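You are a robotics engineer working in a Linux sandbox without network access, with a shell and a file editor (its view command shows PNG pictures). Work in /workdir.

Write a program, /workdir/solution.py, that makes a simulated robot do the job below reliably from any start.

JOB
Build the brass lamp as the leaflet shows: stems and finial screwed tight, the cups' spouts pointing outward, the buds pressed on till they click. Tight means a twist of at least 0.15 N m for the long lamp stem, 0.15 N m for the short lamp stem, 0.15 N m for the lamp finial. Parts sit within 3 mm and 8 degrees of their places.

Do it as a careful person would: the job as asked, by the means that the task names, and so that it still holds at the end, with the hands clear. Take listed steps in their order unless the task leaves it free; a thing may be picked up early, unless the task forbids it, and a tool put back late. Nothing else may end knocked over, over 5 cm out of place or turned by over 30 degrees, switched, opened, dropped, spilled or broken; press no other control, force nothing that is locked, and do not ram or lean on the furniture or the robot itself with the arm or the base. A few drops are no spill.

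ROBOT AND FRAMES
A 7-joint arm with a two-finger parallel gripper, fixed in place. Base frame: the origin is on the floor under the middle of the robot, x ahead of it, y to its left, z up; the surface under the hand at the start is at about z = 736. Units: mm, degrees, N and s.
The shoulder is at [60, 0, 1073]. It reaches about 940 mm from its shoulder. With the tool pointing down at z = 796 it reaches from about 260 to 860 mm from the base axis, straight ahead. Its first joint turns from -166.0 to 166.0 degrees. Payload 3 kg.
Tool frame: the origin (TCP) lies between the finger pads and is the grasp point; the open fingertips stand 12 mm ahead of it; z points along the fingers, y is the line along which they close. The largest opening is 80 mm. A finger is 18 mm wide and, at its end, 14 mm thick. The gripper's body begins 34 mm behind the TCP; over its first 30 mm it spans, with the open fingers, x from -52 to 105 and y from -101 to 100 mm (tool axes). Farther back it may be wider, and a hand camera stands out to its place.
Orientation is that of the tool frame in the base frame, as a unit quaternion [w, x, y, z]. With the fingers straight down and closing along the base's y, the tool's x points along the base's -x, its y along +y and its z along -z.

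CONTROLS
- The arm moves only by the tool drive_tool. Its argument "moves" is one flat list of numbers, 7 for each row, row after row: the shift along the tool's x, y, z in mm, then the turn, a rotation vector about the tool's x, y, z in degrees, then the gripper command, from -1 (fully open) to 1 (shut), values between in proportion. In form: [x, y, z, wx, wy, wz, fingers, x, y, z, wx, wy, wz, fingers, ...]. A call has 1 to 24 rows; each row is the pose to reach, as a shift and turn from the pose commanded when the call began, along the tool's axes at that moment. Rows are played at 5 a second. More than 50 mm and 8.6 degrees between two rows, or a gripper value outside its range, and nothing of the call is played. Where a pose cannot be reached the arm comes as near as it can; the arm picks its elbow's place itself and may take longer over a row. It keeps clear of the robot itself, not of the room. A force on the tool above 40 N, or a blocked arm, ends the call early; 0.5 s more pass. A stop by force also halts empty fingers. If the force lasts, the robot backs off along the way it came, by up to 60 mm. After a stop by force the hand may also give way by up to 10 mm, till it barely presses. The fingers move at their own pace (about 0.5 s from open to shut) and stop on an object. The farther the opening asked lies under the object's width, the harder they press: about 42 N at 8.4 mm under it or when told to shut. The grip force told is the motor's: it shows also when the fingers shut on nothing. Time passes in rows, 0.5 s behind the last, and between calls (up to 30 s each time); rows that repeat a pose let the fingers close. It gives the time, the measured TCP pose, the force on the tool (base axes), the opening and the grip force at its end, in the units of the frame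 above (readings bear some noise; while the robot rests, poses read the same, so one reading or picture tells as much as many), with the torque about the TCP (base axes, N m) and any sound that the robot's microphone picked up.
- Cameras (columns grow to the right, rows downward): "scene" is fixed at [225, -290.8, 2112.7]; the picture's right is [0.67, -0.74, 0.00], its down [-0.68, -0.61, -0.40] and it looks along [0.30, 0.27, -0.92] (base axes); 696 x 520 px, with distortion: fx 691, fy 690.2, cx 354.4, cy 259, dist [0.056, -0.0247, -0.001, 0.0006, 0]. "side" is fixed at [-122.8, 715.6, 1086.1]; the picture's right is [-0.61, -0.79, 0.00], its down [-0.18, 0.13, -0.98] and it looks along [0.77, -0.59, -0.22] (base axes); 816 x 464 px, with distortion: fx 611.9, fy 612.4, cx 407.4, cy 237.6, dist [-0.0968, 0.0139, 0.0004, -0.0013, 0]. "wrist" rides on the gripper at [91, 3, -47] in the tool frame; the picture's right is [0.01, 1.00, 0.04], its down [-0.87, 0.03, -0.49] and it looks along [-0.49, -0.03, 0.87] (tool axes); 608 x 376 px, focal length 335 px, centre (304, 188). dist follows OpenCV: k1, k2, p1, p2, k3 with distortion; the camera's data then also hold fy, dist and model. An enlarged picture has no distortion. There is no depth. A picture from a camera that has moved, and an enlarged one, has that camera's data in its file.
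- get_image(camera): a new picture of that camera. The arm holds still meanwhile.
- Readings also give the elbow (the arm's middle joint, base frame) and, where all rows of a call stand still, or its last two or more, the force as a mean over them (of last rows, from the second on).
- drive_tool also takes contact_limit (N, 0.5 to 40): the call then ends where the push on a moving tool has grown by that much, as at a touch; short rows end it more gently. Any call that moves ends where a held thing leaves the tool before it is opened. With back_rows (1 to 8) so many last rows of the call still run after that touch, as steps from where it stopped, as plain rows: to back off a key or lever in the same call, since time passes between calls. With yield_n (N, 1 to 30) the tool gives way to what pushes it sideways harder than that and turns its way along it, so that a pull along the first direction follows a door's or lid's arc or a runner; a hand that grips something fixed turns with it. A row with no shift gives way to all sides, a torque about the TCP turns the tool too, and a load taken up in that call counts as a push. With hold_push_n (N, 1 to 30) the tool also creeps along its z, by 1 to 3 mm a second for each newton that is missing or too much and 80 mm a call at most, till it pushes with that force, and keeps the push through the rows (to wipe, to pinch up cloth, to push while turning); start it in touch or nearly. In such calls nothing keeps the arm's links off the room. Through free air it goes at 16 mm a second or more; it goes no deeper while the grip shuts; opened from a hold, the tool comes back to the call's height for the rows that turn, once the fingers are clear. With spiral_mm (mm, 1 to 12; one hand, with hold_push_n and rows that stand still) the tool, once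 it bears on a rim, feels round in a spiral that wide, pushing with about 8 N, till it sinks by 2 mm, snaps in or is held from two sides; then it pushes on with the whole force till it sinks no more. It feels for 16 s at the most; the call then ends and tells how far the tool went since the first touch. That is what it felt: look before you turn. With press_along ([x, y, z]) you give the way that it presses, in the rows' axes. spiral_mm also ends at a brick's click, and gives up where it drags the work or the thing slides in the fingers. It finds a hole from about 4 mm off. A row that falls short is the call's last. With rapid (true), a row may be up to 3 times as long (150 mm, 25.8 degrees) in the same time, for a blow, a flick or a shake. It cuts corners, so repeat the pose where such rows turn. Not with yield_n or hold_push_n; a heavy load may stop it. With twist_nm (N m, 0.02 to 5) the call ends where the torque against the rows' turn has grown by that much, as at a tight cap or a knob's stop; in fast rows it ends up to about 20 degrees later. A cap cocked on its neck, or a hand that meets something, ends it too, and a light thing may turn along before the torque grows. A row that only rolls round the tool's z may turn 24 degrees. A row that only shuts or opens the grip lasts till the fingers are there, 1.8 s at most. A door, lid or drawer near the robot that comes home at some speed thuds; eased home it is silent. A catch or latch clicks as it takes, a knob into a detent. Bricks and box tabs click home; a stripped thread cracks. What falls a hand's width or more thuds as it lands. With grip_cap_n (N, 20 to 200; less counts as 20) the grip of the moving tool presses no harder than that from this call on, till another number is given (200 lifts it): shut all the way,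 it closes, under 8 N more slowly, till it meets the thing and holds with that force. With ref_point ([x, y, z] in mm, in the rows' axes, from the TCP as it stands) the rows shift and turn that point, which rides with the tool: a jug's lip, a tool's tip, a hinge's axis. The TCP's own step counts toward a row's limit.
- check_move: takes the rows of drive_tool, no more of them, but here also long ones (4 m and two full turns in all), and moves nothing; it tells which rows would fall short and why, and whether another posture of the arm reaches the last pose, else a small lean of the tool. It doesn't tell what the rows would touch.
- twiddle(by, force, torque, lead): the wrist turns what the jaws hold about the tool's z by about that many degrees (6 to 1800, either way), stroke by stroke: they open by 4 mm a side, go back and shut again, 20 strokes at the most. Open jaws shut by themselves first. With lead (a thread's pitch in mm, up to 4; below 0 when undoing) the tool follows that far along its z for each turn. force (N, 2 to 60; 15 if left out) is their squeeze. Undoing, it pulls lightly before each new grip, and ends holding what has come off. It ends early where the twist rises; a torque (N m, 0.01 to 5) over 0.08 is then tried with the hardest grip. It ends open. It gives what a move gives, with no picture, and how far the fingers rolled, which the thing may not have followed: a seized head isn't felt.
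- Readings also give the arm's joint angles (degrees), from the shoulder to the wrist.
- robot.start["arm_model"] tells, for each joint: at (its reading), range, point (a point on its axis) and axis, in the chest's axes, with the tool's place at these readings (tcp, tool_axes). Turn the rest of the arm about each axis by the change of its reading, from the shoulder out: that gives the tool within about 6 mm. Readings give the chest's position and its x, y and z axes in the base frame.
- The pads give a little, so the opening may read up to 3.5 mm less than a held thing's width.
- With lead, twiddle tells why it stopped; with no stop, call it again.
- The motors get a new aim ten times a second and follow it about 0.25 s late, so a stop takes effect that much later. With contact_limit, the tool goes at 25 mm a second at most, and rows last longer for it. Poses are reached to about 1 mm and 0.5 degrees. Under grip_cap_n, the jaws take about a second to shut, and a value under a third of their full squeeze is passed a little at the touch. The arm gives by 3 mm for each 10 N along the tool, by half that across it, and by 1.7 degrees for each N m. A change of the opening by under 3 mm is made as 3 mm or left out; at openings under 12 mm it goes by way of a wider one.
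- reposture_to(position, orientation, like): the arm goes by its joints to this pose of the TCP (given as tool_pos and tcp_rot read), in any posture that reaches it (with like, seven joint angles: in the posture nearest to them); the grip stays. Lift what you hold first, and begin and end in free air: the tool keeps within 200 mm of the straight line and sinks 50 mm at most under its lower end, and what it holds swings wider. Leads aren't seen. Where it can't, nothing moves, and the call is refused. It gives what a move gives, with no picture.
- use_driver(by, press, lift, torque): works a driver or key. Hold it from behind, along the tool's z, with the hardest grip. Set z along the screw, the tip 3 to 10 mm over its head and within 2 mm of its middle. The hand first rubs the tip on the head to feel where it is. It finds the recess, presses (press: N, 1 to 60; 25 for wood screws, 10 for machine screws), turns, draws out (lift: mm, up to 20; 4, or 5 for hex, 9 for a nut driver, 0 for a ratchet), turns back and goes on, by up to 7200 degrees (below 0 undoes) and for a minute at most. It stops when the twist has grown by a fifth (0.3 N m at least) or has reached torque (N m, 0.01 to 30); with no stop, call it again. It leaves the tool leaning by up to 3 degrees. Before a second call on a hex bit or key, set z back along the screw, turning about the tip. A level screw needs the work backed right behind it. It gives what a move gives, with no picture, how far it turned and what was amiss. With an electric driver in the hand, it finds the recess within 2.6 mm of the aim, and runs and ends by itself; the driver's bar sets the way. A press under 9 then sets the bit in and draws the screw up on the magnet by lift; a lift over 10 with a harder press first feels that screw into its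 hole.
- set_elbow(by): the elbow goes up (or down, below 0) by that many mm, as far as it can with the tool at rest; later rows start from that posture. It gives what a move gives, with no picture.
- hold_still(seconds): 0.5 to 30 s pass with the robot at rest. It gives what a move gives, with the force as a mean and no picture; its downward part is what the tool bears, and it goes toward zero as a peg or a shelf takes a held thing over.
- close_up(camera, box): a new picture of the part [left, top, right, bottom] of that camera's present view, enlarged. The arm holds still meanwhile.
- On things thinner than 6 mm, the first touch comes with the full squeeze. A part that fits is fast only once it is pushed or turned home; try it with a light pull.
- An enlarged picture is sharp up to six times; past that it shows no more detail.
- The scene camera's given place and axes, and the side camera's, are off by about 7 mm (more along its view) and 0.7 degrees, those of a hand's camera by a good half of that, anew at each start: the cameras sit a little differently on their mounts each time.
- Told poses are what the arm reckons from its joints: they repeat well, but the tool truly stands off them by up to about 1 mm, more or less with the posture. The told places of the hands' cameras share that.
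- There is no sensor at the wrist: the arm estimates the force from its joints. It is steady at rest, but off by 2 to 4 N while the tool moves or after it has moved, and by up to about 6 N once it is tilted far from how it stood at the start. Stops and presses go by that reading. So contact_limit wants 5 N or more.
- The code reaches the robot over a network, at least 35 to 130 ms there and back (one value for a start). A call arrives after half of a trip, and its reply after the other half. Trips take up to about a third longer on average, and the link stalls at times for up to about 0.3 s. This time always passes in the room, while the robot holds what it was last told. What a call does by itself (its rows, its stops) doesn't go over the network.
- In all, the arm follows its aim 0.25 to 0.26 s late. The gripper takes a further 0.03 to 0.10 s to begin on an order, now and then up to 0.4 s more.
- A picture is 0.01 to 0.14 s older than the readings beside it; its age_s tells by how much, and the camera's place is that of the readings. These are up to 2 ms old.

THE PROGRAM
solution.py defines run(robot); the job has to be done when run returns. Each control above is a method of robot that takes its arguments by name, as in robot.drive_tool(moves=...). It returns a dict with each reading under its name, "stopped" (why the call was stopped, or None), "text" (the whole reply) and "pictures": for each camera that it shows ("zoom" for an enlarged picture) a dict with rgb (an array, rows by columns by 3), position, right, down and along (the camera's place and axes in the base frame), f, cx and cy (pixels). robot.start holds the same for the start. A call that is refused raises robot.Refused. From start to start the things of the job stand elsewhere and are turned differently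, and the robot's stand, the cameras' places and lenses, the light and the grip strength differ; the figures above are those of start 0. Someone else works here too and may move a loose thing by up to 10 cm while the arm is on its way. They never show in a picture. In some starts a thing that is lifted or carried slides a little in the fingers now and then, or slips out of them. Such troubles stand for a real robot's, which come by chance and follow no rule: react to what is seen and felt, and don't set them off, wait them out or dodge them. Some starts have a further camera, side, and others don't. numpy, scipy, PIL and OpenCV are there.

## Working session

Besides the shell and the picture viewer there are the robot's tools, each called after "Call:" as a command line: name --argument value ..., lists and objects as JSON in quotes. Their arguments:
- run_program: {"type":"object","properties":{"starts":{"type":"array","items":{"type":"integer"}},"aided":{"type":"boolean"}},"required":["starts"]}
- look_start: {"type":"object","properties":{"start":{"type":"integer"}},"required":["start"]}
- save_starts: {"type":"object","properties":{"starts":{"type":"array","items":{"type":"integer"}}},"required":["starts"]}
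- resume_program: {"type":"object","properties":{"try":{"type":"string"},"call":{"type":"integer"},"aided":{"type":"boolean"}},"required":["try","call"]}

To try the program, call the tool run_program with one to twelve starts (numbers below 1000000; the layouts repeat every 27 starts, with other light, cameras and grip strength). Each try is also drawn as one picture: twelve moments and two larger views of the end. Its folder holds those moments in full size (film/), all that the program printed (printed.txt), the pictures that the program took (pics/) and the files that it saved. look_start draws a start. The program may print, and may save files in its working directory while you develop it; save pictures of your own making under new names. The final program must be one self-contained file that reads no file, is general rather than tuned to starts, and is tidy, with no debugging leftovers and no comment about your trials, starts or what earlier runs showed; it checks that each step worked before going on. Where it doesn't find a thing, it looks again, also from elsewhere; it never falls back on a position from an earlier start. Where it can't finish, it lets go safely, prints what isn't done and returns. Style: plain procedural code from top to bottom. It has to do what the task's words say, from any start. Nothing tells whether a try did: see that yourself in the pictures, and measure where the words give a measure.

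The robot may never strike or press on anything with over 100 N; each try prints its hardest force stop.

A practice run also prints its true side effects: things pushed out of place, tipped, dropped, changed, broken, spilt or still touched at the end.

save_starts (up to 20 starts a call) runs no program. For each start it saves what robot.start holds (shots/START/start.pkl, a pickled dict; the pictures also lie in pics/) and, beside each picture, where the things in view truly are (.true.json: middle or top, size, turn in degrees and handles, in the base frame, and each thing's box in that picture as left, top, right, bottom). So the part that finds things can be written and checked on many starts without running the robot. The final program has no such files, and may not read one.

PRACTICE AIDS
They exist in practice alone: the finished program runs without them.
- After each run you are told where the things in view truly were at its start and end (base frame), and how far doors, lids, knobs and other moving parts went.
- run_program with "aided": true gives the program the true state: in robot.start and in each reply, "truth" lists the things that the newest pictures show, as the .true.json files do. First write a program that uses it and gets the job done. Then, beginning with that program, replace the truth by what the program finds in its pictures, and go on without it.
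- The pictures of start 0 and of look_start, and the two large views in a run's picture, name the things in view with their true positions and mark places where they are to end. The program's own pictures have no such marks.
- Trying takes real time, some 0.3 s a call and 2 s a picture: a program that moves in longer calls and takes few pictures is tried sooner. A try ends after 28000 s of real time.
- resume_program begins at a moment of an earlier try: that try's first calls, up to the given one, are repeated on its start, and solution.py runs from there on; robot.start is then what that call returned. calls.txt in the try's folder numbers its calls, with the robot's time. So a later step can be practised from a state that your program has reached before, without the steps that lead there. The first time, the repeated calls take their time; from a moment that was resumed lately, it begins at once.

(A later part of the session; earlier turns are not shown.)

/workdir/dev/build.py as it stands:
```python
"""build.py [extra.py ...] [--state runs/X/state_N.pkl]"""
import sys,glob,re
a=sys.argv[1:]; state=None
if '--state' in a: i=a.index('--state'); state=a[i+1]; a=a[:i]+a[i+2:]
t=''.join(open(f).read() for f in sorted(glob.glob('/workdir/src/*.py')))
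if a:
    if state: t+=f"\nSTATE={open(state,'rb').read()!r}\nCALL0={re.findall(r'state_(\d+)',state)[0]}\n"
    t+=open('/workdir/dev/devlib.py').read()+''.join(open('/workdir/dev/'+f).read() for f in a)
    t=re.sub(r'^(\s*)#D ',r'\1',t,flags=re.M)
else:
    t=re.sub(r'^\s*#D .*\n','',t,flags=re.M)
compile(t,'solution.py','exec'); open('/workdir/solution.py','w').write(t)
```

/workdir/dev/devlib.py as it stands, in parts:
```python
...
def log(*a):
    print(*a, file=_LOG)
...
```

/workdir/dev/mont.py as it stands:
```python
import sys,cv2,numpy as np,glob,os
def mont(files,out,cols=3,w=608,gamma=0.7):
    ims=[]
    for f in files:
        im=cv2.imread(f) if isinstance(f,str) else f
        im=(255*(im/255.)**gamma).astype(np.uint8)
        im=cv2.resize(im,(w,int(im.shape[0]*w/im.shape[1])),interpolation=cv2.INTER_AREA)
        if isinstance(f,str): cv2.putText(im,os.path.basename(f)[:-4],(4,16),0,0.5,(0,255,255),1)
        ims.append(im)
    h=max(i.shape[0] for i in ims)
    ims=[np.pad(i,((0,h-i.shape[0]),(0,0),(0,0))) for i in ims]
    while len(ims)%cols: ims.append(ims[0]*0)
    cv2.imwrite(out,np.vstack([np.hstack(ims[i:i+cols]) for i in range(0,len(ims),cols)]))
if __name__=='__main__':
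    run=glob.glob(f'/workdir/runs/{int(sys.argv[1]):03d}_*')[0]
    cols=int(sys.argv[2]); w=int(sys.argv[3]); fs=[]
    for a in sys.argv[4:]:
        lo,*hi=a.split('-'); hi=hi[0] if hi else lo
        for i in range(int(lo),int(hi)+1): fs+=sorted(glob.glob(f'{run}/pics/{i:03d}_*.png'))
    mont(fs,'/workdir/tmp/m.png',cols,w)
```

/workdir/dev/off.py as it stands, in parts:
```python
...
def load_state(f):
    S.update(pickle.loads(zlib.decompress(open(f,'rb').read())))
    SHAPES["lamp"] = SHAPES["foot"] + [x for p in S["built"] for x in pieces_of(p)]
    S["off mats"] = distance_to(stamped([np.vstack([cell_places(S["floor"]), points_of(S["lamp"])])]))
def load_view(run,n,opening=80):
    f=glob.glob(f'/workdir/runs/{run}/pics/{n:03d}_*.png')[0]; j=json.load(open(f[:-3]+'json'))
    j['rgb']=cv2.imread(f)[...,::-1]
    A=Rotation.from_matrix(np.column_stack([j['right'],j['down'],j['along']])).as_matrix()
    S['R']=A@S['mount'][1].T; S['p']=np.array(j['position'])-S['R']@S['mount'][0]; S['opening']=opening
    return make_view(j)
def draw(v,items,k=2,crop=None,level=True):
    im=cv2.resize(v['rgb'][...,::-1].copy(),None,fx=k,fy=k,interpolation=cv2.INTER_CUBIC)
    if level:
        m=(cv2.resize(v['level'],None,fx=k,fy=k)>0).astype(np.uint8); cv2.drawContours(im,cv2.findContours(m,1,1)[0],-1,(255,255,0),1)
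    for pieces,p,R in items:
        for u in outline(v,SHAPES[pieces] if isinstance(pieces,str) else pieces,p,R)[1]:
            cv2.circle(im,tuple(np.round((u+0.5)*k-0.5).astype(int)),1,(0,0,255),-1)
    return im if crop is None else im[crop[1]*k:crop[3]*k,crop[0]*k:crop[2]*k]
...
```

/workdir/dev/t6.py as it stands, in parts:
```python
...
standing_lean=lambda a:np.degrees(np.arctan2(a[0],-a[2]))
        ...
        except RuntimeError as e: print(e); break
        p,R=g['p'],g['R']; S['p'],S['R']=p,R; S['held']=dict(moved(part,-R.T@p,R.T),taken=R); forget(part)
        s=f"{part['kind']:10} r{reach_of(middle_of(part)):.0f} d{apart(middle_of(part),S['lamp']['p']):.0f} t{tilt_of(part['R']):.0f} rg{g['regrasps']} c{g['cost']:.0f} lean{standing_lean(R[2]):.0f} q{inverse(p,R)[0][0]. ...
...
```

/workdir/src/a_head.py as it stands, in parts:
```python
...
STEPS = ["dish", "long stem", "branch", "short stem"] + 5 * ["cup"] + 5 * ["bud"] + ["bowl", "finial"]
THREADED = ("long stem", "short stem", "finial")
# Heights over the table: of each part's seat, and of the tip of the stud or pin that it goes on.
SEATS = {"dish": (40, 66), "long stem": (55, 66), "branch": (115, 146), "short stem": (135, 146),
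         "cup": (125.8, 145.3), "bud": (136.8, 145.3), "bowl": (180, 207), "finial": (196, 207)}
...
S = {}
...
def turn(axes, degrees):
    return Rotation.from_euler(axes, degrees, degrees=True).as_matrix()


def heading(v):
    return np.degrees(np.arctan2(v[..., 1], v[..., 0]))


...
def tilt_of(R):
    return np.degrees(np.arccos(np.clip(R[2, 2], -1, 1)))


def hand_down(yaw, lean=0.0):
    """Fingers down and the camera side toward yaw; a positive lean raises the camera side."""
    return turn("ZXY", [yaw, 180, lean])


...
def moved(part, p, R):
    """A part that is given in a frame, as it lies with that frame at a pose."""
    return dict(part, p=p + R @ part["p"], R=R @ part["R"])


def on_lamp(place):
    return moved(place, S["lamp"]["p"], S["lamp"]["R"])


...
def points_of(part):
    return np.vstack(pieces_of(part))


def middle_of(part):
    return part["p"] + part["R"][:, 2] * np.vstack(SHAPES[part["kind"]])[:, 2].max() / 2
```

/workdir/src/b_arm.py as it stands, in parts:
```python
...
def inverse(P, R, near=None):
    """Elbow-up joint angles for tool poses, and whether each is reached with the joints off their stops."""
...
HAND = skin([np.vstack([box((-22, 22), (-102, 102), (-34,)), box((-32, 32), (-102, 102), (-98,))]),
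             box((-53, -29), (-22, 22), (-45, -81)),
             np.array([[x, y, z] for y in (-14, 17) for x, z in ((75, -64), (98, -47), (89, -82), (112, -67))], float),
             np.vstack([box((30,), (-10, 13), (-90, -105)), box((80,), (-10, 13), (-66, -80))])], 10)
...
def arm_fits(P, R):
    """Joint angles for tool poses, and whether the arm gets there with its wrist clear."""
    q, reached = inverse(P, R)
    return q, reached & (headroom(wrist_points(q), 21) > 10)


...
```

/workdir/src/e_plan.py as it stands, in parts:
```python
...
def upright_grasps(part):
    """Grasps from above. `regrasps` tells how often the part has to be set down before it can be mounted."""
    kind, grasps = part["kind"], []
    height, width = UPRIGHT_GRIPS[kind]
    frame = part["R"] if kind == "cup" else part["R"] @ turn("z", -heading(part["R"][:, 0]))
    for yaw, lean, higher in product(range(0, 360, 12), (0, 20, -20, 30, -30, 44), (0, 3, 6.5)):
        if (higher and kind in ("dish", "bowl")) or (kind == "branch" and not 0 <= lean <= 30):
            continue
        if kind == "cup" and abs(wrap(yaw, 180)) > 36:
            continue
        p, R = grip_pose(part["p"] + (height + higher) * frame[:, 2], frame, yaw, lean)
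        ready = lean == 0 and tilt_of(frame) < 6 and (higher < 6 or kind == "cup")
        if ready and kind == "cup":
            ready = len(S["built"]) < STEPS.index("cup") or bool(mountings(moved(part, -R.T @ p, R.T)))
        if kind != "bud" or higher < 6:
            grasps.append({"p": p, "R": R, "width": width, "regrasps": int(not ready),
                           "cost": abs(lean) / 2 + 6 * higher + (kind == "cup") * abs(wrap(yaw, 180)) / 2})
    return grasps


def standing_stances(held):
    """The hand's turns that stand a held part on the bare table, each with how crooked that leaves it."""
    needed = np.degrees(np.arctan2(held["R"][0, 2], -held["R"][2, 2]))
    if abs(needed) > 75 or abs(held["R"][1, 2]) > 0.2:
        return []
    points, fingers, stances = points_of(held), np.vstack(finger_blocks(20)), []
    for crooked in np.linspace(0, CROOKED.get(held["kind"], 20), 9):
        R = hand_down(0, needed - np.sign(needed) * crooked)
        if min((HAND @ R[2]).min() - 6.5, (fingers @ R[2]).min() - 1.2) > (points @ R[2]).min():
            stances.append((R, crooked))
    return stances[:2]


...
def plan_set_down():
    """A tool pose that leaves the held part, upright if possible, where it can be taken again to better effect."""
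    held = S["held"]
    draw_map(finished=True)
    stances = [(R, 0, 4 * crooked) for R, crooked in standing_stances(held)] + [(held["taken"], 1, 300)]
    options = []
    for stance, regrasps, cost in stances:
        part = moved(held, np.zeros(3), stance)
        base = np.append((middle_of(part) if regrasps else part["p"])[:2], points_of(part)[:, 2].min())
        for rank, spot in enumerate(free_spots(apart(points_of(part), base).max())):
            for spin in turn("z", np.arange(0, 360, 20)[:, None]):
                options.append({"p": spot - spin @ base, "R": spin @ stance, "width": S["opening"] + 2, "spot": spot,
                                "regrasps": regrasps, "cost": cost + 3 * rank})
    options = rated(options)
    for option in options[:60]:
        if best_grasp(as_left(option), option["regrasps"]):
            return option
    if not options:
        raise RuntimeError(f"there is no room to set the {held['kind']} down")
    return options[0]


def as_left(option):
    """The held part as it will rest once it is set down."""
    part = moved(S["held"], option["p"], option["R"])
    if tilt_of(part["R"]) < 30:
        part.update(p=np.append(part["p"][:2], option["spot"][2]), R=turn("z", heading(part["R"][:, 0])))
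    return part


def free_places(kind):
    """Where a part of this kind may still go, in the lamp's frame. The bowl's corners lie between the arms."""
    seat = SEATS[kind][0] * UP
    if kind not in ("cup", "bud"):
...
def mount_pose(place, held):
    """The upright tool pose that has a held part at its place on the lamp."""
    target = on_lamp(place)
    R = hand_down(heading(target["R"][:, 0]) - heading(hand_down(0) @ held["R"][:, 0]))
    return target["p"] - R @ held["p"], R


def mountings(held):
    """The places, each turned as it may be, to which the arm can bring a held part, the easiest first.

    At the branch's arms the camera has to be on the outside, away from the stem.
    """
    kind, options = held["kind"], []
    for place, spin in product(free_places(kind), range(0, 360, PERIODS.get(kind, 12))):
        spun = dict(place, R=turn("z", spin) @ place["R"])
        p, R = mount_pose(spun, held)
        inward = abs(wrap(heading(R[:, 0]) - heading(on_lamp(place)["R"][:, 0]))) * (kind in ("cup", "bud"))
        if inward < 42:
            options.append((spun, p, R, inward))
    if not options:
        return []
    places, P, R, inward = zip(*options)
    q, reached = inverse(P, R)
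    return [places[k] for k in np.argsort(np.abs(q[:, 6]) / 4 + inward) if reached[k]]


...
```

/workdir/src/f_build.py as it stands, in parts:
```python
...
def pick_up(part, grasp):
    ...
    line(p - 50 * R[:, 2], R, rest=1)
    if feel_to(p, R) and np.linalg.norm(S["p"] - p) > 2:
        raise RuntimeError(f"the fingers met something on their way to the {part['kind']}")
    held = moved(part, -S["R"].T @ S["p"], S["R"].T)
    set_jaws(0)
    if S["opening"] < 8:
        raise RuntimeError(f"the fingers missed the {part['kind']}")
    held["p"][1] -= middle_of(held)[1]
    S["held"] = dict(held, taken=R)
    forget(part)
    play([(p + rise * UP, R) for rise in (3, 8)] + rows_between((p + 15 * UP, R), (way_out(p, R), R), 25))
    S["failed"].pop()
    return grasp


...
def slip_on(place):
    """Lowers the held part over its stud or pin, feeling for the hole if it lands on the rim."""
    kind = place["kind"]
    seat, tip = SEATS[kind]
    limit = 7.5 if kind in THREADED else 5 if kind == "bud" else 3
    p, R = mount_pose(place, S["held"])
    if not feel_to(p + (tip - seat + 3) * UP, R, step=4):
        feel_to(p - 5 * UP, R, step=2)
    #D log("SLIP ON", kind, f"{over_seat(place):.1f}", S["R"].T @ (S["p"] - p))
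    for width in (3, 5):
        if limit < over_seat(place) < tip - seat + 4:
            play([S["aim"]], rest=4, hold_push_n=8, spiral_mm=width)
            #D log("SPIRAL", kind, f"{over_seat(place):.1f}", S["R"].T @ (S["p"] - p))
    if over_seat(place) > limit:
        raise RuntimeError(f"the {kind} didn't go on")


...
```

```bash
cd /workdir && python3 - <<'E'
f='src/e_plan.py'; t=open(f).read()
t=t.replace('''        R = hand_down(0, needed - np.sign(needed) * crooked)
        if min((HAND @ R[2]).min() - 6.5, (fingers @ R[2]).min() - 1.2) > (points @ R[2]).min():''','''        lean = needed - np.sign(needed) * crooked
        R = hand_down(0, lean)
        if -38 < lean < 54 and min((HAND @ R[2]).min() - 6.5, (fingers @ R[2]).min() - 1.2) > (points @ R[2]).min():''')
t=t.replace('''    stances = [(R, 0, 4 * crooked) for R, crooked in standing_stances(held)] + [(held["taken"], 1, 300)]
''','''    stances = [(R, 0, 0, 4 * crooked) for R, crooked in standing_stances(held)]
    stances += [(held["taken"], drop, 1, 300 + 20 * drop) for drop in (0, 3, 8)]
''').replace("for stance, regrasps, cost in stances:","for stance, drop, regrasps, cost in stances:").replace("points_of(part)[:, 2].min())\n        for rank","points_of(part)[:, 2].min() - drop)\n        for rank")
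t=t.replace('''R=turn("z", heading(part["R"][:, 0])))
    return part''','''R=turn("z", heading(part["R"][:, 0])))
    else:
        middle = middle_of(part)
        part["R"] = turn("ZY", [heading(part["R"][:, 2]), 90])
        part["p"] += middle - middle_of(part)
        part["p"][2] += option["spot"][2] - points_of(part)[:, 2].min()
    return part''')
open(f,'w').write(t)
E
cd dev && sed -i "s/; forget(part)/; forget(part); S['opening']=g['width']-1/" t6.py && python3 t6.py 21 4 24 | cut -c1-170 | uniq -w 60; cd ..; python3 dev/build.py none.py
```

```text
== start 21
short stem r608 d176 t0 rg0 c0 lean0 q[ 36 36 -0 113 -0 31 12.] -> r565 d341 c0 lean-0 tilt0 q[ 58 32 -0 123 -0 25 38.] 0.6+1.3s
finial   r736 d226 t89 rg2 c263 lean31 q[ 42 57 -25 93 -24 16 -81.] -> r400 d307 c314 lean31 tilt89 q[ 3 26 -11 137 -23 45 -3.] 0.8+1.2s
long stem r502 d198 t90 rg1 c146 lean-28 q[ 30  34  10 122  18  47 -151.] -> r400 d231 c49 lean53 tilt9 q[ 53 39 -3 114 -6 80 -6.] 0.7+0.9s
no cup is to be found
== start 4
finial   r771 d125 t89 rg2 c214 lean-1 q[ 53 66  0 61  0 52 -33.] -> r475 d304 c300 lean-1 tilt89 q[ 77 27  0 140  0 12 -9.] 0.5+0.8s
bud    r585 d137 t90 rg2 c220 lean0 q[ 39 37 -0 118 -0 26 -23.] -> r415 d241 c304 lean0 tilt90 q[ 57 23 -0 150 -0  7 -65.] 0.5+1.0s
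bud    r714 d180 t0 rg0 c0 lean-0 q[ 37 53 -0 83 -0 43 -83.] -> r625 d336 c0 lean0 tilt0 q[ 81 42 -0 108 -0 30 -39.] 0.4+1.2s
long stem r632 d195 t89 rg1 c209 lean-27 q[ 53  49  11  91  18  63 -177.] -> r505 d200 c49 lean53 tilt9 q[ 98 42 -19 114 -36 62 -32.] 1.6+0.7sTraceback (most recent call last):
  File "/workdir/dev/t6.py", line 20, in <module>
    o=plan_set_down(); S['parts'].append(as_left(o)); S['p'],S['R']=o['p'],o['R']
  File "/workdir/src/e_plan.py", line 163, in plan_set_down
    raise RuntimeError(f"there is no room to set the {held['kind']} down")
RuntimeError: there is no room to set the branch down
```

```bash
cd /workdir && python3 - <<'E'
f='src/e_plan.py'; t=open(f).read()
t=t.replace('''        ready = lean == 0 and tilt_of(frame) < 6 and (higher < 6 or kind == "cup")''','''        ready = 0 <= lean <= 30 * (kind in FLAT) and tilt_of(frame) < 6 and (higher < 6 or kind == "cup")''')
t=t.replace('''    """The upright tool pose that has a held part at its place on the lamp."""
    target = on_lamp(place)
    R = hand_down(heading(target["R"][:, 0]) - heading(hand_down(0) @ held["R"][:, 0]))''','''    """The tool pose that has a held part at its place on the lamp."""
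    target = on_lamp(place)
    R = hand_down(0, standing_lean(held) if held["kind"] in FLAT else 0)
    R = turn("z", heading(target["R"][:, 0]) - heading(R @ held["R"][:, 0])) @ R''')
t=t.replace('''def standing_stances(held):''','''def standing_lean(held):
    """The hand's lean at which a held part's axis points up."""
    return np.degrees(np.arctan2(held["R"][0, 2], -held["R"][2, 2]))


def standing_stances(held):''').replace('''    needed = np.degrees(np.arctan2(held["R"][0, 2], -held["R"][2, 2]))
    if''','''    needed = standing_lean(held)
    if''')
t=t.replace('''(held["taken"], drop, 1''','''(held["taken"][1], drop, 1''')
t=t.replace('''    if not options:
        raise RuntimeError(f"there is no room to set the {held['kind']} down")
    return options[0]''','''    p, R = held["taken"]
    part = moved(held, p, R)
    spot = np.append(middle_of(part)[:2], points_of(part)[:, 2].min())
    return options[0] if options else {"p": p, "R": R, "spot": spot, "jaws": S["opening"] + 9}''')
t=t.replace('''where it can be taken again to better effect."""''','''where it can be taken again to better effect.

    With no room anywhere, the part goes back to where it was.
    """''')
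t=t.replace("    q, reached = inverse(P, R)\n    return [places","    q, reached = arm_fits(P, R)\n    return [places")
open(f,'w').write(t)
f='src/a_head.py'; t=open(f).read()
t=t.replace('''THREADED = ("long stem", "short stem", "finial")
''','''THREADED = ("long stem", "short stem", "finial")
FLAT = ("dish", "branch", "bowl")
''')
open(f,'w').write(t)
f='src/f_build.py'; t=open(f).read()
t=t.replace("dict(held, taken=R)","dict(held, taken=(p, R))")
t=t.replace('''hold_push_n=8, spiral_mm=width)''','''hold_push_n=9, spiral_mm=width, press_along=(-S["R"][2]).tolist())''')
open(f,'w').write(t)
E
cd dev && python3 t6.py 4 24 | cut -c1-170 | uniq -w 60; cd ..; python3 dev/build.py none.py
```

```text
== start 4Traceback (most recent call last):
  File "/workdir/dev/t6.py", line 20, in <module>
    o=plan_set_down(); S['parts'].append(as_left(o)); S['p'],S['R']=o['p'],o['R']
  File "/workdir/src/e_plan.py", line 161, in plan_set_down
    base = np.append((middle_of(part) if regrasps else part["p"])[:2], points_of(part)[:, 2].min() - drop)
                      ~~~~~~~~~^^^^^^
  File "/workdir/src/a_head.py", line 166, in middle_of
    return part["p"] + part["R"][:, 2] * np.vstack(SHAPES[part["kind"]])[:, 2].max() / 2
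                       ~~~~~~~~~^^^^^^
IndexError: too many indices for array: array is 1-dimensional, but 2 were indexed
```

Call:
run_program --starts '[0,4,7]'

```text
start 0: the program ran to its end; ended at 3868 s after 2879 calls; force stops 0; side effects: none; picture: runs/014_start0/film.png
truly, at the start (base frame, mm): lamp foot middle [646.0, 102.0, 769.0], turned 162.0 degrees; round drip dish middle [790.0, -85.0, 751.0], turned 96.0 degrees; five-armed lamp branch middle [628.0, 423.0, 759.0], turned -18.0 degrees; five-lipped oil bowl middle [803.0, -221.0, 752.0], turned 96.0 degrees; spouted oil cup middle [496.0, -113.0, 743.0], turned 113.0 degrees; spouted oil cup middle [467.0, -192.0, 743.0], turned -87.0 degrees; spouted oil cup middle [538.0, -302.0, 743.0], turned 34.0 degrees; spouted oil cup middle [647.0, -67.0, 751.0], turned -82.0 degrees; spouted oil cup middle [652.0, -237.0, 751.0], turned -28.0 degrees; long lamp stem middle [543.0, 286.0, 759.0], turned -133.0 degrees; short lamp stem middle [599.0, 241.0, 780.0], turned 49.0 degrees; lamp finial middle [775.0, 283.0, 757.0], turned 43.0 degrees; lamp bud middle [672.0, -14.0, 743.0], turned -14.0 degrees; lamp bud middle [717.0, -111.0, 754.0], turned 96.0 degrees; lamp bud middle [862.0, -280.0, 751.0], turned -111.0 degrees; lamp bud middle [735.0, -298.0, 751.0], turned -46.0 degrees
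truly, at the end (base frame, mm): lamp foot middle [647.0, 101.0, 769.0], turned 162.0 degrees; round drip dish middle [647.0, 101.0, 783.0], turned 19.0 degrees; five-armed lamp branch middle [642.0, 96.0, 865.0], turned 135.0 degrees; five-lipped oil bowl middle [803.0, -221.0, 752.0], turned 96.0 degrees; spouted oil cup middle [592.0, 47.0, 869.0], turned -138.0 degrees; spouted oil cup middle [577.0, 137.0, 869.0], turned 155.0 degrees; spouted oil cup middle [511.0, -265.0, 743.0], turned -79.0 degrees; spouted oil cup middle [412.0, 152.0, 743.0], turned -79.0 degrees; spouted oil cup middle [682.0, 33.0, 869.0], turned -62.0 degrees; long lamp stem middle [647.0, 101.0, 836.0], turned -83.0 degrees; short lamp stem middle [647.0, 101.0, 907.0], turned 47.0 degrees; lamp finial middle [775.0, 283.0, 757.0], turned 43.0 degrees; lamp bud middle [440.0, 359.0, 743.0], turned 17.0 degrees; lamp bud middle [717.0, -111.0, 754.0], turned 96.0 degrees; lamp bud middle [862.0, -280.0, 751.0], turned -111.0 degrees; lamp bud middle [735.0, -298.0, 751.0], turned -46.0 degrees
Starting over on this step: the hand can't get at the long stem
Starting over on this step: the hand can't get at the long stem
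Starting over on this step: the long stem isn't lying as it was
Not done: ['cup', 'cup', 'bud', 'bud', 'bud', 'bud', 'bud', 'bowl', 'finial']

start 4: the program ran to its end; ended at 730 s after 635 calls; force stops 0; side effects: none; picture: runs/014_start4/film.png
truly, at the start (base frame, mm): lamp foot middle [470.0, 503.0, 771.0], turned 127.0 degrees; round drip dish middle [710.0, 450.0, 753.0], turned 131.0 degrees; five-armed lamp branch middle [304.0, 794.0, 760.0], turned 72.0 degrees; five-lipped oil bowl middle [822.0, 325.0, 754.0], turned -5.0 degrees; spouted oil cup middle [445.0, 250.0, 745.0], turned 126.0 degrees; spouted oil cup middle [565.0, 174.0, 745.0], turned -76.0 degrees; spouted oil cup middle [781.0, 159.0, 745.0], turned -19.0 degrees; spouted oil cup middle [587.0, 297.0, 753.0], turned -21.0 degrees; spouted oil cup middle [656.0, 237.0, 753.0], turned -30.0 degrees; long lamp stem middle [293.0, 587.0, 761.0], turned 43.0 degrees; short lamp stem middle [328.0, 655.0, 782.0], turned 88.0 degrees; lamp finial middle [524.0, 615.0, 751.0], turned 175.0 degrees; lamp bud middle [633.0, 426.0, 756.0], turned 131.0 degrees; lamp bud middle [511.0, 372.0, 753.0], turned 80.0 degrees; lamp bud middle [645.0, 352.0, 753.0], turned 49.0 degrees; lamp bud middle [756.0, 256.0, 753.0], turned -111.0 degrees
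truly, at the end (base frame, mm): lamp foot middle [470.0, 503.0, 771.0], turned 127.0 degrees; round drip dish middle [470.0, 503.0, 785.0], turned 165.0 degrees; five-armed lamp branch middle [304.0, 794.0, 760.0], turned 72.0 degrees; five-lipped oil bowl middle [822.0, 325.0, 754.0], turned -5.0 degrees; spouted oil cup middle [445.0, 250.0, 745.0], turned 126.0 degrees; spouted oil cup middle [565.0, 174.0, 745.0], turned -76.0 degrees; spouted oil cup middle [781.0, 159.0, 745.0], turned -19.0 degrees; spouted oil cup middle [587.0, 297.0, 753.0], turned -21.0 degrees; spouted oil cup middle [656.0, 237.0, 753.0], turned -30.0 degrees; long lamp stem middle [293.0, 587.0, 761.0], turned 43.0 degrees; short lamp stem middle [328.0, 655.0, 782.0], turned 88.0 degrees; lamp finial middle [317.0, 305.0, 751.0], turned 175.0 degrees; lamp bud middle [233.0, 394.0, 748.0], turned 131.0 degrees; lamp bud middle [661.0, 98.0, 745.0], turned 147.0 degrees; lamp bud middle [644.0, 353.0, 753.0], turned 130.0 degrees; lamp bud middle [754.0, 256.0, 753.0], turned 178.0 degrees
Starting over on this step: the dish left the fingers
Starting over on this step: the hand can't get at the long stem
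Starting over on this step: the hand can't get at the long stem
Starting over on this step: the hand can't get at the long stem
Starting over on this step: the hand can't get at the long stem
Starting over on this step: the hand can't get at the long stem
Starting over on this step: the hand can't get at the long stem
Not done: ['long stem', 'branch', 'short stem', 'cup', 'cup', 'cup', 'cup', 'cup', 'bud', 'bud', 'bud', 'bud', 'bud', 'bowl', 'finial']

start 7: the program ran to its end; ended at 1765 s after 1242 calls; force stops 0; side effects: lamp bud1 is still touched; picture: runs/014_start7/film.png
truly, at the start (base frame, mm): lamp foot middle [595.0, 57.0, 771.0], turned 8.0 degrees; round drip dish middle [800.0, -107.0, 754.0], turned 97.0 degrees; five-armed lamp branch middle [602.0, 449.0, 761.0], turned 89.0 degrees; five-lipped oil bowl middle [870.0, -299.0, 754.0], turned 21.0 degrees; spouted oil cup middle [548.0, -134.0, 750.0], turned -72.0 degrees; spouted oil cup middle [570.0, -367.0, 745.0], turned 31.0 degrees; spouted oil cup middle [570.0, -253.0, 753.0], turned -155.0 degrees; spouted oil cup middle [667.0, -130.0, 753.0], turned -106.0 degrees; spouted oil cup middle [669.0, -382.0, 745.0], turned -126.0 degrees; long lamp stem middle [528.0, 196.0, 761.0], turned 174.0 degrees; short lamp stem middle [635.0, 251.0, 782.0], turned 101.0 degrees; lamp finial middle [674.0, 219.0, 760.0], turned -22.0 degrees; lamp bud middle [722.0, -85.0, 757.0], turned 97.0 degrees; lamp bud middle [608.0, -65.0, 754.0], turned 84.0 degrees; lamp bud middle [531.0, -84.0, 746.0], turned -77.0 degrees; lamp bud middle [740.0, -234.0, 757.0], turned 97.0 degrees
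truly, at the end (base frame, mm): lamp foot middle [505.0, 31.0, 771.0], turned 6.0 degrees; round drip dish middle [506.0, 32.0, 786.0], turned 59.0 degrees; five-armed lamp branch middle [501.0, 26.0, 868.0], turned 136.0 degrees; five-lipped oil bowl middle [870.0, -299.0, 754.0], turned 21.0 degrees; spouted oil cup middle [582.0, 43.0, 871.0], turned 7.0 degrees; spouted oil cup middle [518.0, 107.0, 871.0], turned 82.0 degrees; spouted oil cup middle [437.0, 66.0, 871.0], turned 153.0 degrees; spouted oil cup middle [541.0, -38.0, 871.0], turned -61.0 degrees; spouted oil cup middle [451.0, -24.0, 871.0], turned -134.0 degrees; long lamp stem middle [505.0, 31.0, 839.0], turned -116.0 degrees; short lamp stem middle [505.0, 31.0, 909.0], turned 108.0 degrees; lamp finial middle [436.0, 357.0, 766.0], turned -98.0 degrees; lamp bud middle [550.0, -187.0, 746.0], turned -169.0 degrees; lamp bud middle [534.0, -428.0, 1068.0], turned 44.0 degrees; lamp bud middle [531.0, -84.0, 746.0], turned -77.0 degrees; lamp bud middle [441.0, 63.0, 886.0], turned 75.0 degrees
Starting over on this step: the views of the foot disagree
Starting over on this step: the bud isn't lying as it was
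Starting over on this step: the hand can't get at the long stem
Starting over on this step: the bud left the fingers
Starting over on this step: the lamp's foot isn't to be seen
Starting over on this step: the lamp's foot isn't to be seen
Starting over on this step: the bud left the fingers
Starting over on this step: the bud left the fingers
Starting over on this step: the bud left the fingers
Starting over on this step: the hand finds no free way
Starting over on this step: the hand finds no free way
Starting over on this step: the hand finds no free way
Starting over on this step: the hand finds no free way
Not done: ['bud', 'bud', 'bud', 'bud', 'bowl', 'finial']
```

```bash
cd /workdir
grep -v "^  #" runs/014_start0/log.txt | grep -v recognise | sed 's/np.float64//g; s/array//g' | cut -c1-230 | head -130
```

```text
calibrated [645.69 101.58 736.69] [ 0.89 -2.16  6.74] [ 0.11 -0.7  -0.06] [0.61 0.98 0.91 0.98 0.99 0.97]
puzzles [([ 529.6 , -296.03,  749.69]), ([530.58, 656.24, 749.69]), ([ 723.92, -110.82,  749.69]), ([589.22, 244.37, 749.69])]
forget {'kind': 'cup', 'p': ([ 498.06, -117.2 ,  736.56]), 'R': ([[-0.37, -0.93, -0.  ],
       [ 0.93, -0.37,  0.  ],
       [-0.  , -0.  ,  1.  ]]), 'score': (0.6026387293131203)}
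forget {'kind': 'cup', 'p': ([ 464.21, -185.67,  736.91]), 'R': ([[ 0.08,  1.  ,  0.  ],
       [-1.  ,  0.08, -0.  ],
       [-0.  , -0.  ,  1.  ]]), 'score': (0.513692587756528)}
forget {'kind': 'bud', 'p': ([ 715.92, -111.91,  744.94]), 'R': ([[ 1.  ,  0.06,  0.  ],
       [-0.06,  1.  ,  0.  ],
       [-0.  , -0.  ,  1.  ]]), 'score': (0.6120431412153864)}
forget {'kind': 'cup', 'p': ([ 533.29, -305.15,  736.27]), 'R': ([[ 0.83, -0.56,  0.  ],
       [ 0.56,  0.83, -0.  ],
       [-0.  ,  0.  ,  1.  ]]), 'score': (0.6192036377321113)}
puzzles [([635.74, 666.71, 749.69]), ([451.48, 750.69, 749.69]), ([563.25, 779.06, 749.69]), ([708.89, 718.61, 749.69]), ([ 537.68, -302.39,  749.69]), ([ 464.38, -188.54,  749.69]), ([421.02, 660.43, 749.69]), ([530.58, 656.24, 7
STOCK ['short stem', 'finial'] 
   branch [625.98 416.46 744.82] r=703 tilt=0 0.67 
   dish [789.99 -86.5  744.61] r=735 tilt=0 0.67 
   long stem [575.62 319.97 759.78] r=607 tilt=90 0.95 
   bowl [ 802.63 -221.57  745.16] r=775 tilt=0 0.66 
   cup [ 647.82 -234.1   744.93] r=633 tilt=0 0.66 
   cup [646.12 -61.78 745.06] r=589 tilt=0 0.65 
   bud [681.08 -16.78 744.52] r=621 tilt=90 0.67 
   bud [ 728.   -306.26  752.04] r=735 tilt=90 0.64 
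   bud [ 725.85 -270.09  745.06] r=719 tilt=0 0.66 
   bud [ 871.3  -284.53  752.35] r=860 tilt=90 0.74 
   cup [ 500.26 -115.63  737.38] r=455 tilt=14 0.67 
   bud [ 717.29 -111.85  744.21] r=667 tilt=0 0.93 
   cup [ 533.32 -305.27  735.85] r=563 tilt=0 0.91 
   cup [ 466.35 -187.17  736.31] r=447 tilt=0 0.92
CHECKPOINT 178 built 0 cpu 19
PICK dish [789.79 -87.5  745.32] tilt 0 score 0.97 {'p': ([789.79, -87.5 , 764.32]), 'width': 22, 'regrasps': 0, 'cost': (-39.993808141617066), 'jaws': 34} 1.7181863199766667e-05
HOLD dish [-0.27 -0.18  1.06] [-0.14 -0.19  1.06] [ 0.07  0.99 -1.03] 0.95 -> 0.97
LAMP [645.3  101.65 737.04] [-0.38  0.07  0.34] turn 0.0 score 0.99
LAMP [645.37 101.52 737.07] [ 0.07 -0.13  0.03] turn 0.0 score 0.99
SLIP ON dish -1.1 [-0.8  -0.17  1.11]
LAMP [645.46 102.52 737.12] [0.09 1.   0.05] turn 0.0 score 0.96
CHECKPOINT 204 built 1 cpu 20
PICK bud [682.83 -16.82 744.65] tilt 90 score 0.84 {'p': ([672.66, -12.71, 753.51]), 'width': (22.100000000000087), 'regrasps': 2, 'cost': (271.30045992659467), 'jaws': (34.10000000000009)} 20.0
HOLD bud [0. 0. 0.] [0. 0. 0.] [0. 0. 0.] 0.00 -> 0.00
SET DOWN bud {'p': ([436.98, 357.13, 752.94]), 'width': 23.1, 'spot': ([437.62, 357.5 , 736.69]), 'regrasps': 1, 'cost': (300.51484933898143), 'jaws': 35.1} lean 20.0 tilt 90.09487641516955
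   touch [-0.38 -0.03  0.06]
CHECKPOINT 230 built 1 cpu 23
PICK cup [646.87 -62.97 745.15] tilt 0 score 0.88 {'p': ([646.87, -62.97, 760.15]), 'width': 39.9, 'regrasps': 0, 'cost': (-39.95506507976408), 'jaws': 51.9} 2.9575586779628793e-06
HOLD cup [-0.14 -0.12  1.5 ] [-0.   -0.12  1.5 ] [0.03 1.1  0.26] 0.48 -> 0.95
SET DOWN cup {'p': ([412.03, 155.41, 751.85]), 'width': 39.0, 'spot': ([411.9 , 156.18, 736.69]), 'regrasps': 0, 'cost': (0.21810981793607062), 'jaws': 51.0} lean 0.161726655282024 tilt 1.1033451692710163
   touch [ 0.17 -0.21  0.05]
CHECKPOINT 255 built 1 cpu 26
MISHAP the hand can't get at the long stem Traceback (most recent call last):
  File "solution.py", line 1572, in run
    advance()
    ~~~~~~~^^
  File "solution.py", line 1556, in advance
    part, grasp = choose_part()
                  ~~~~~~~~~~~^^
  File "solution.py", line 1288, in choose_part
    raise RuntimeError(f"the hand can't get at the {kind}")
RuntimeError: the hand can't get at the long stem

LAMP [645.37 102.21 736.94] [-0.67  0.71  0.25] turn 0.0 score 0.96
forget {'kind': 'branch', 'p': ([626.13, 415.76, 744.91]), 'R': ([[ 1.  ,  0.01, -0.  ],
       [-0.01,  1.  , -0.  ],
       [ 0.  ,  0.  ,  1.  ]]), 'score': (0.6169064828474125)}
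forget {'kind': 'cup', 'p': ([ 531.73, -305.96,  732.1 ]), 'R': ([[ 0.83, -0.56, -0.02],
       [ 0.56,  0.83,  0.01],
       [ 0.01, -0.02,  1.  ]]), 'score': (0.8276946851935261)}
puzzles [([612.86, 415.28, 749.69]), ([ 530.01, -297.5 ,  749.69]), ([588.18, 245.12, 749.69]), ([512.7 , 647.5 , 749.69])]
forget {'kind': 'bud', 'p': ([ 728.  , -306.88,  751.88]), 'R': ([[-0.  , -0.78,  0.63],
       [-0.  ,  0.63,  0.78],
       [-1.  , -0.  , -0.  ]]), 'score': (0.6008307395706194)}
forget {'kind': 'bud', 'p': ([ 715.67, -111.84,  744.8 ]), 'R': ([[ 1.  ,  0.06, -0.  ],
       [-0.06,  1.  , -0.  ],
       [ 0.  ,  0.  ,  1.  ]]), 'score': (0.6171156935942717)}
forget {'kind': 'cup', 'p': ([411.96, 157.65, 736.81]), 'R': ([[ 0.14,  0.99, -0.  ],
       [-0.99,  0.14, -0.  ],
       [-0.  ,  0.  ,  1.  ]]), 'score': (0.6125200281153269), 'taken': (([646.87, -62.97, 760.15]), ([[ 0.13, -0.99, -0.  ],
       [-0.99, -0.13,  0.  ],
       [-0.  ,  0.  , -1.  ]]))}
forget {'kind': 'branch', 'p': ([626.09, 415.72, 744.91]), 'R': ([[ 1.  ,  0.01, -0.  ],
       [-0.01,  1.  , -0.  ],
       [ 0.  ,  0.  ,  1.  ]]), 'score': (0.6167997055859082)}
puzzles [([612.86, 415.28, 749.69]), ([471.54, 705.17, 749.69]), ([643.04, 469.18, 749.69]), ([710.69, 715.21, 749.69]), ([563.36, 779.45, 749.69]), ([413.39, 154.19, 749.69]), ([421.53, 662.12, 749.69]), ([ 736.24, -298.39,  749.
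STOCK ['short stem', 'finial'] 
   long stem [575.45 320.08 759.57] r=607 tilt=90 0.93 
   bowl [ 802.51 -221.57  745.11] r=775 tilt=0 0.64 
   cup [ 647.47 -234.31  744.98] r=632 tilt=0 0.66 
   bud [ 727.87 -269.7   744.67] r=720 tilt=0 0.94 
   bud [ 871.37 -284.58  752.21] r=860 tilt=90 0.71 
   cup [ 500.05 -115.65  737.97] r=455 tilt=13 0.65 
   cup [ 464.02 -185.53  737.17] r=445 tilt=0 0.63 
   bud [437.28 368.48 744.33] r=527 tilt=90 0.74 
   cup [ 532.74 -304.81  735.81] r=562 tilt=0 0.68 
   branch [625.57 416.24 744.41] r=702 tilt=0 0.90 
   bud [ 728.18 -306.63  751.54] r=735 tilt=90 0.91 
   bud [ 717.42 -111.96  744.5 ] r=667 tilt=0 0.94 
   cup [411.55 157.06 736.24] r=385 tilt=0 0.91
CHECKPOINT 399 built 1 cpu 41
MISHAP the hand can't get at the long stem Traceback (most recent call last):
  File "solution.py", line 1572, in run
    advance()
    ~~~~~~~^^
  File "solution.py", line 1556, in advance
    part, grasp = choose_part()
                  ~~~~~~~~~~~^^
  File "solution.py", line 1288, in choose_part
    raise RuntimeError(f"the hand can't get at the {kind}")
RuntimeError: the hand can't get at the long stem

LAMP [645.45 102.22 737.04] [-0.65  0.66  0.37] turn 0.0 score 0.95
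forget {'kind': 'cup', 'p': ([ 532.  , -306.43,  731.49]), 'R': ([[ 0.83, -0.56, -0.03],
       [ 0.56,  0.83,  0.01],
       [ 0.02, -0.02,  1.  ]]), 'score': (0.814828063270206)}
forget {'kind': 'bud', 'p': ([ 715.84, -112.02,  744.91]), 'R': ([[ 0.72, -0.7 , -0.  ],
       [ 0.7 ,  0.72, -0.  ],
       [ 0.  , -0.  ,  1.  ]]), 'score': (0.6104905799612494)}
puzzles [([ 529.48, -296.58,  749.69]), ([ 715.94, -111.91,  749.69]), ([509.93, 645.53, 749.69])]
STOCK [] 
   long stem [575.11 319.64 759.66] r=606 tilt=90 0.76 
   bowl [ 801.12 -223.21  744.53] r=774 tilt=0 0.71 
   cup [ 647.27 -234.42  744.78] r=632 tilt=0 0.65 
   bud [ 725.3  -269.98  744.93] r=718 tilt=0 0.73 
   bud [ 869.95 -285.22  752.49] r=859 tilt=90 0.79 
   cup [ 499.32 -115.29  736.48] r=454 tilt=13 0.71 
   cup [ 463.72 -184.67  736.95] r=444 tilt=0 0.69 
   bud [437.73 369.14 744.69] r=528 tilt=90 0.78 
   branch [626.09 415.84 745.02] r=702 tilt=0 0.65 
   bud [ 726.58 -307.18  752.18] r=734 tilt=90 0.70 
   cup [411.97 158.77 736.63] r=386 tilt=0 0.74 
   short stem [598.95 240.11 744.6 ] r=590 tilt=0 0.80 
   finial [753.18 299.92 760.18] r=755 tilt=88 0.64 
```

```bash
cd /workdir && grep -h "^calibrated" runs/014_*/log.txt; grep -h "^foot" runs/013_*/log.txt; grep -h -i "fix\|calib" runs/009_start0/log.txt | head -3; sed -n 19,40p runs/014_start0/log.txt | cut -c1-220; cd dev; cat > t7.py <<'E'
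from off import *
import os
run=sys.argv[1]; st=sorted(glob.glob(f'../runs/{run}/state_*.pkl'),key=lambda f:int(re.findall(r'state_(\d+)',f)[0]))[0]; load_state(st)
ns=sorted(int(os.path.basename(f)[:-9]) for f in glob.glob(f'../runs/{run}/pics/0[0-3]*_zoom.png'))[:6]; print(ns)
V=[load_view(run,n) for n in ns]; L=S['lamp']
mont([draw(v,[('foot',L['p'],L['R'])],1) for v in V],'../tmp/m.png',3,560)
E
python3 t7.py 014_start0
```

```text
calibrated [645.69 101.58 736.69] [ 0.89 -2.16  6.74] [ 0.11 -0.7  -0.06] [0.61 0.98 0.91 0.98 0.99 0.97]
calibrated [470.2  502.43 737.92] [ 0.32 -1.35 -0.04] [-0.29  0.27  0.01] [0.85 0.95 0.99 0.99 0.99 0.96]
calibrated [592.    55.81 737.29] [ 0.89 -2.63 -3.79] [-0.22  0.21  0.07] [0.92 0.   0.   0.   0.   0.  ]
calibrated [507.59  30.12 739.52] [ 2.66  2.18 -1.81] [ 0.05 -0.11  0.3 ] [0.97 0.97 0.99 0.97 0.96]
foot [584.85  41.77 748.82] 6 [-0.58  0.53 -1.95] [-0.01 -0.47 -0.08]
foot [ 537.51 -364.26  740.86] 6 [-3.12 -1.3   2.37] [ 0.24  0.07 -0.12]
foot [535.94 184.29 737.82] 6 [2.34 0.69 0.31] [ 0.05 -0.54 -0.05]
foot [608.32 -12.76 742.31] 6 [-0.44  1.03  2.66] [-0.37 -0.05  0.14]
foot [470.13 502.49 737.79] 6 [ 0.08 -1.56  0.04] [-0.28  0.34 -0.09]
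foot [595.44  56.44 739.16] 6 [ 2.78  2.07 -1.57] [ 0.08 -0.12  0.21]
  #19 drive_tool n=4 to=[5.1,-77.0,-0.3,0.5,0.1,10.4,-1.0] -> t=15.9 p=[484.4,-40.7,1062.9] F=[-0.2,-1.2,2.2] T=[0.19,-0.01,0.01] op=79.9 gf=0.1 q=[8,-22,-13,143,-6,56,6]
  #20 get_image camera=wrist -> 
  #21 drive_tool n=7 to=[-42.6,141.8,160.7,-3.0,-15.9,-16.9,-1.0] -> t=18.5 p=[549.4,94.4,903.7] F=[-1.6,0.4,2.4] T=[0.01,-0.19,-0.1] op=79.9 gf=0.1 q=[17,4,-6,149,0,8,0]
  #22 close_up camera=wrist box=[153,100,458,288] -> 
  #23 drive_tool n=13 to=[-79.9,20.9,42.3,14.1,12.7,73.7,-1.0] -> t=21.8 p=[633.6,131.3,888.4] F=[-3.3,-2.7,-0.2] T=[0.51,-0.44,0.03] op=79.9 gf=0.0 q=[30,22,-17,119,4,39,75]
  #24 close_up camera=wrist box=[118,63,492,294] -> 
  #25 drive_tool n=14 to=[-34.6,38.5,-57.5,14.6,24.6,-74.2,-1.0] -> t=25.3 p=[681.3,119.0,947.4] F=[-1.4,-0.5,1.1] T=[0.27,-0.17,0.08] op=79.9 gf=0.0 q=[13,38,-4,77,2,89,-1]
  #26 close_up camera=wrist box=[141,86,466,287] -> 
  #27 drive_tool n=7 to=[172.5,2.9,-0.8,0.1,-28.9,0.0,-1.0] -> t=27.4 p=[528.1,94.5,1022.9] F=[-0.1,1.4,2.9] T=[-0.09,0.25,-0.02] op=79.9 gf=0.1 q=[15,-10,-3,138,-1,48,2]
  #28 close_up camera=wrist box=[200,121,410,251] -> 
  #29 drive_tool n=14 to=[-106.4,14.9,87.7,11.4,19.0,-79.7,-1.0] -> t=30.9 p=[635.0,129.2,941.0] F=[-1.1,-0.9,1.2] T=[0.4,-0.03,0.01] op=79.9 gf=0.1 q=[20,19,-3,112,-21,55,-60]
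  #30 close_up camera=wrist box=[138,81,472,288] -> 
  #31 drive_tool n=14 to=[30.1,-54.2,26.6,11.3,-19.1,-79.6,-1.0] -> t=34.5 p=[689.8,91.8,926.5] F=[-1.0,-1.9,1.6] T=[0.38,0.05,-0.05] op=79.9 gf=0.1 q=[-3,26,12,104,-6,53,-158]
  #32 close_up camera=wrist box=[151,88,457,278] -> 
calibrated [645.69 101.58 736.69] [ 0.89 -2.16  6.74] [ 0.11 -0.7  -0.06] [0.61 0.98 0.91 0.98 0.99 0.97]
  #33 drive_tool n=24 to=[-56.7,76.8,-28.5,-10.6,2.0,168.1,-1.0] -> t=41.5 p=[622.3,25.6,958.9] F=[-0.9,-1.1,1.1] T=[0.35,-0.06,-0.08] op=79.9 gf=0.0 q=[11,15,-9,113,3,61,-1]
  #34 drive_tool n=1 to=[-0.1,-0.1,0.3,-0.0,0.0,0.0,-1.0] -> t=42.3 p=[622.7,25.6,957.8] F=[-1.3,-2.8,2.4] T=[0.44,-0.08,-0.07] op=79.9 gf=0.1 q=[11,15,-9,113,3,61,-1]
  #35 get_image camera=wrist -> 
  #36 drive_tool n=6 to=[19.2,-153.6,3.5,-2.9,-0.0,15.5,-1.0] -> t=44.2 p=[608.1,-128.7,958.4] F=[-0.3,-2.1,1.9] T=[0.34,0.08,-0.07] op=79.9 gf=0.1 q=[5,16,-19,113,6,61,-3]
  #37 get_image camera=wrist -> 
  #38 drive_tool n=6 to=[19.2,-153.6,3.9,-3.0,-0.0,15.5,-1.0] -> t=46.1 p=[552.2,-273.2,958.2] F=[-0.1,-2.3,1.0] T=[0.42,0.11,0.1] op=79.9 gf=0.0 q=[-4,17,-26,113,8,62,-5]
  #39 set_elbow by=300 -> t=47.0 p=[552.1,-273.2,958.2] F=[-0.1,-2.4,1.2] T=[0.45,0.07,0.07] op=79.9 gf=0.1 q=[-4,17,-26,113,8,62,-5] out of reach,approached as far as the arm can=row 1
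[25, 27, 30, 32, 35, 37]
```

View /workdir/tmp/m.png

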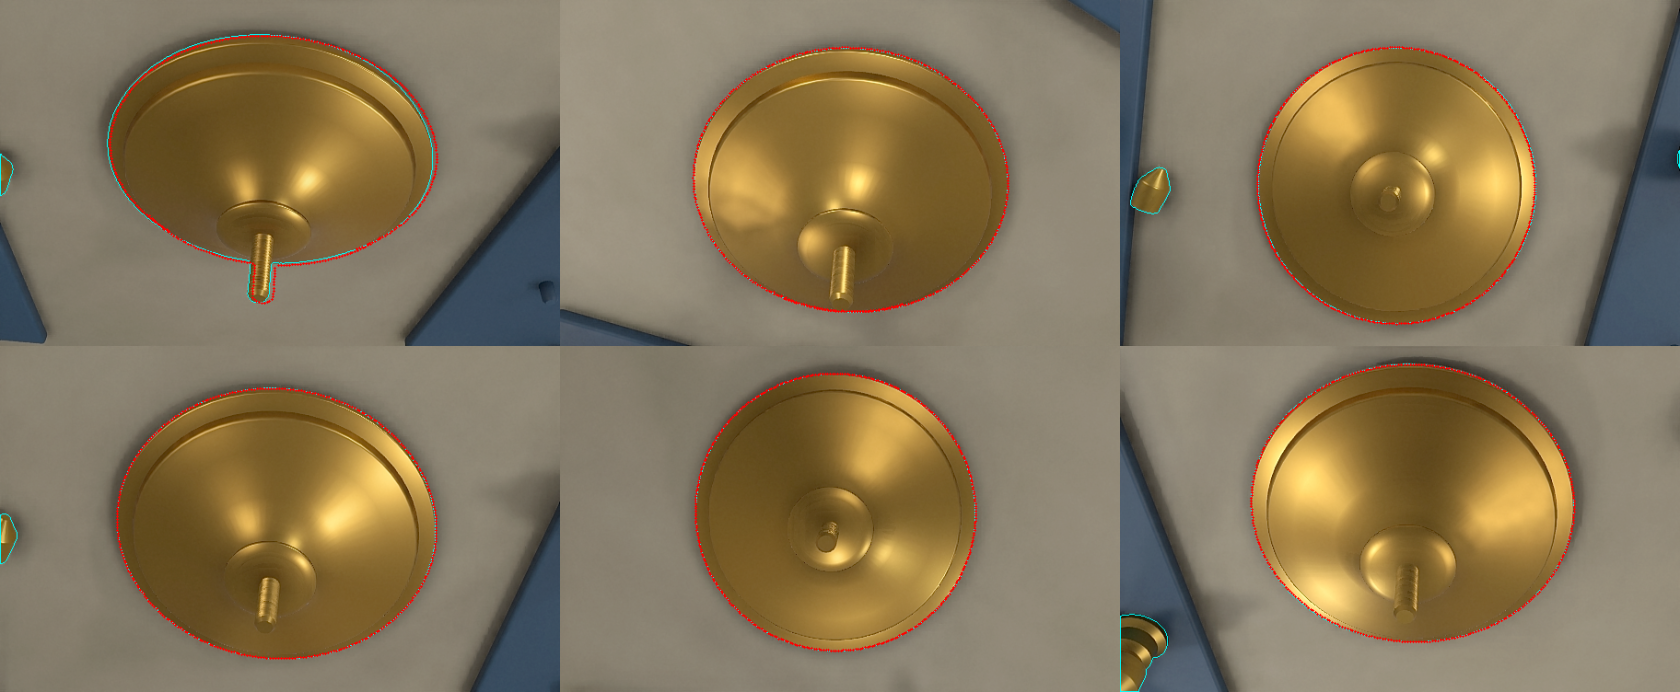

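```bash
cd /workdir && ls runs/014_start0/pics | head -40 | tr '\n' ' '; ls runs/014_start0/pics | wc -l; ls runs/014_start0/pics | tail -2; sed -n 20,25p runs/014_start0/calls.txt | cut -c1-150; du -sh runs/014_*; df -h . | tail -1; python3 -c "
import pickle; print(pickle.load(open('dev/fixes.pkl','rb')))"; cat runs/014_start0/pics/025_zoom.json
```

```text
000_scene.json 000_scene.png 000_side.json 000_side.png 000_wrist.json 000_wrist.png 002_wrist.json 002_wrist.png 004_wrist.json 004_wrist.png 006_wrist.json 006_wrist.png 009_wrist.json 009_wrist.png 011_wrist.json 011_wrist.png 013_wrist.json 013_wrist.png 015_wrist.json 015_wrist.png 018_wrist.json 018_wrist.png 020_wrist.json 020_wrist.png 022_wrist.json 022_wrist.png 025_zoom.json 025_zoom.png 027_zoom.json 027_zoom.png 030_zoom.json 030_zoom.png 032_zoom.json 032_zoom.png 035_zoom.json 035_zoom.png 037_zoom.json 037_zoom.png 041_wrist.json 041_wrist.png 2000
998_wrist.json
998_wrist.png
20 16.0 s get_image
21 18.5 s drive_tool
22 18.6 s close_up
23 21.8 s drive_tool
24 21.9 s close_up
25 25.3 s drive_tool
247M	runs/014_start0
79M	runs/014_start4
132M	runs/014_start7
/dev/vda        252G  2.5G   79G   4% /
[[-4.04379647e+00 -3.85598552e-01 -6.40912023e+00  3.11107754e-03
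   9.36868884e-03 -5.00547115e-03]
 [ 2.32057506e+00  8.42550302e-01  2.87133086e-01  8.54459172e-04
  -9.16788334e-03 -6.94788632e-03]
 [ 1.54354734e+00 -1.46376852e+00  2.41062316e+00  1.79012367e-03
   9.85218235e-03 -1.48961017e-02]]
{"position": [449.6, 79.2, 919.4], "right": [-0.1723, 0.9842, -0.0418], "down": [0.658, 0.1466, 0.7386], "along": [0.733, 0.0998, -0.6728], "f": 668.0, "cx": 301.0, "cy": 176.0, "age_s": 0.021}
```

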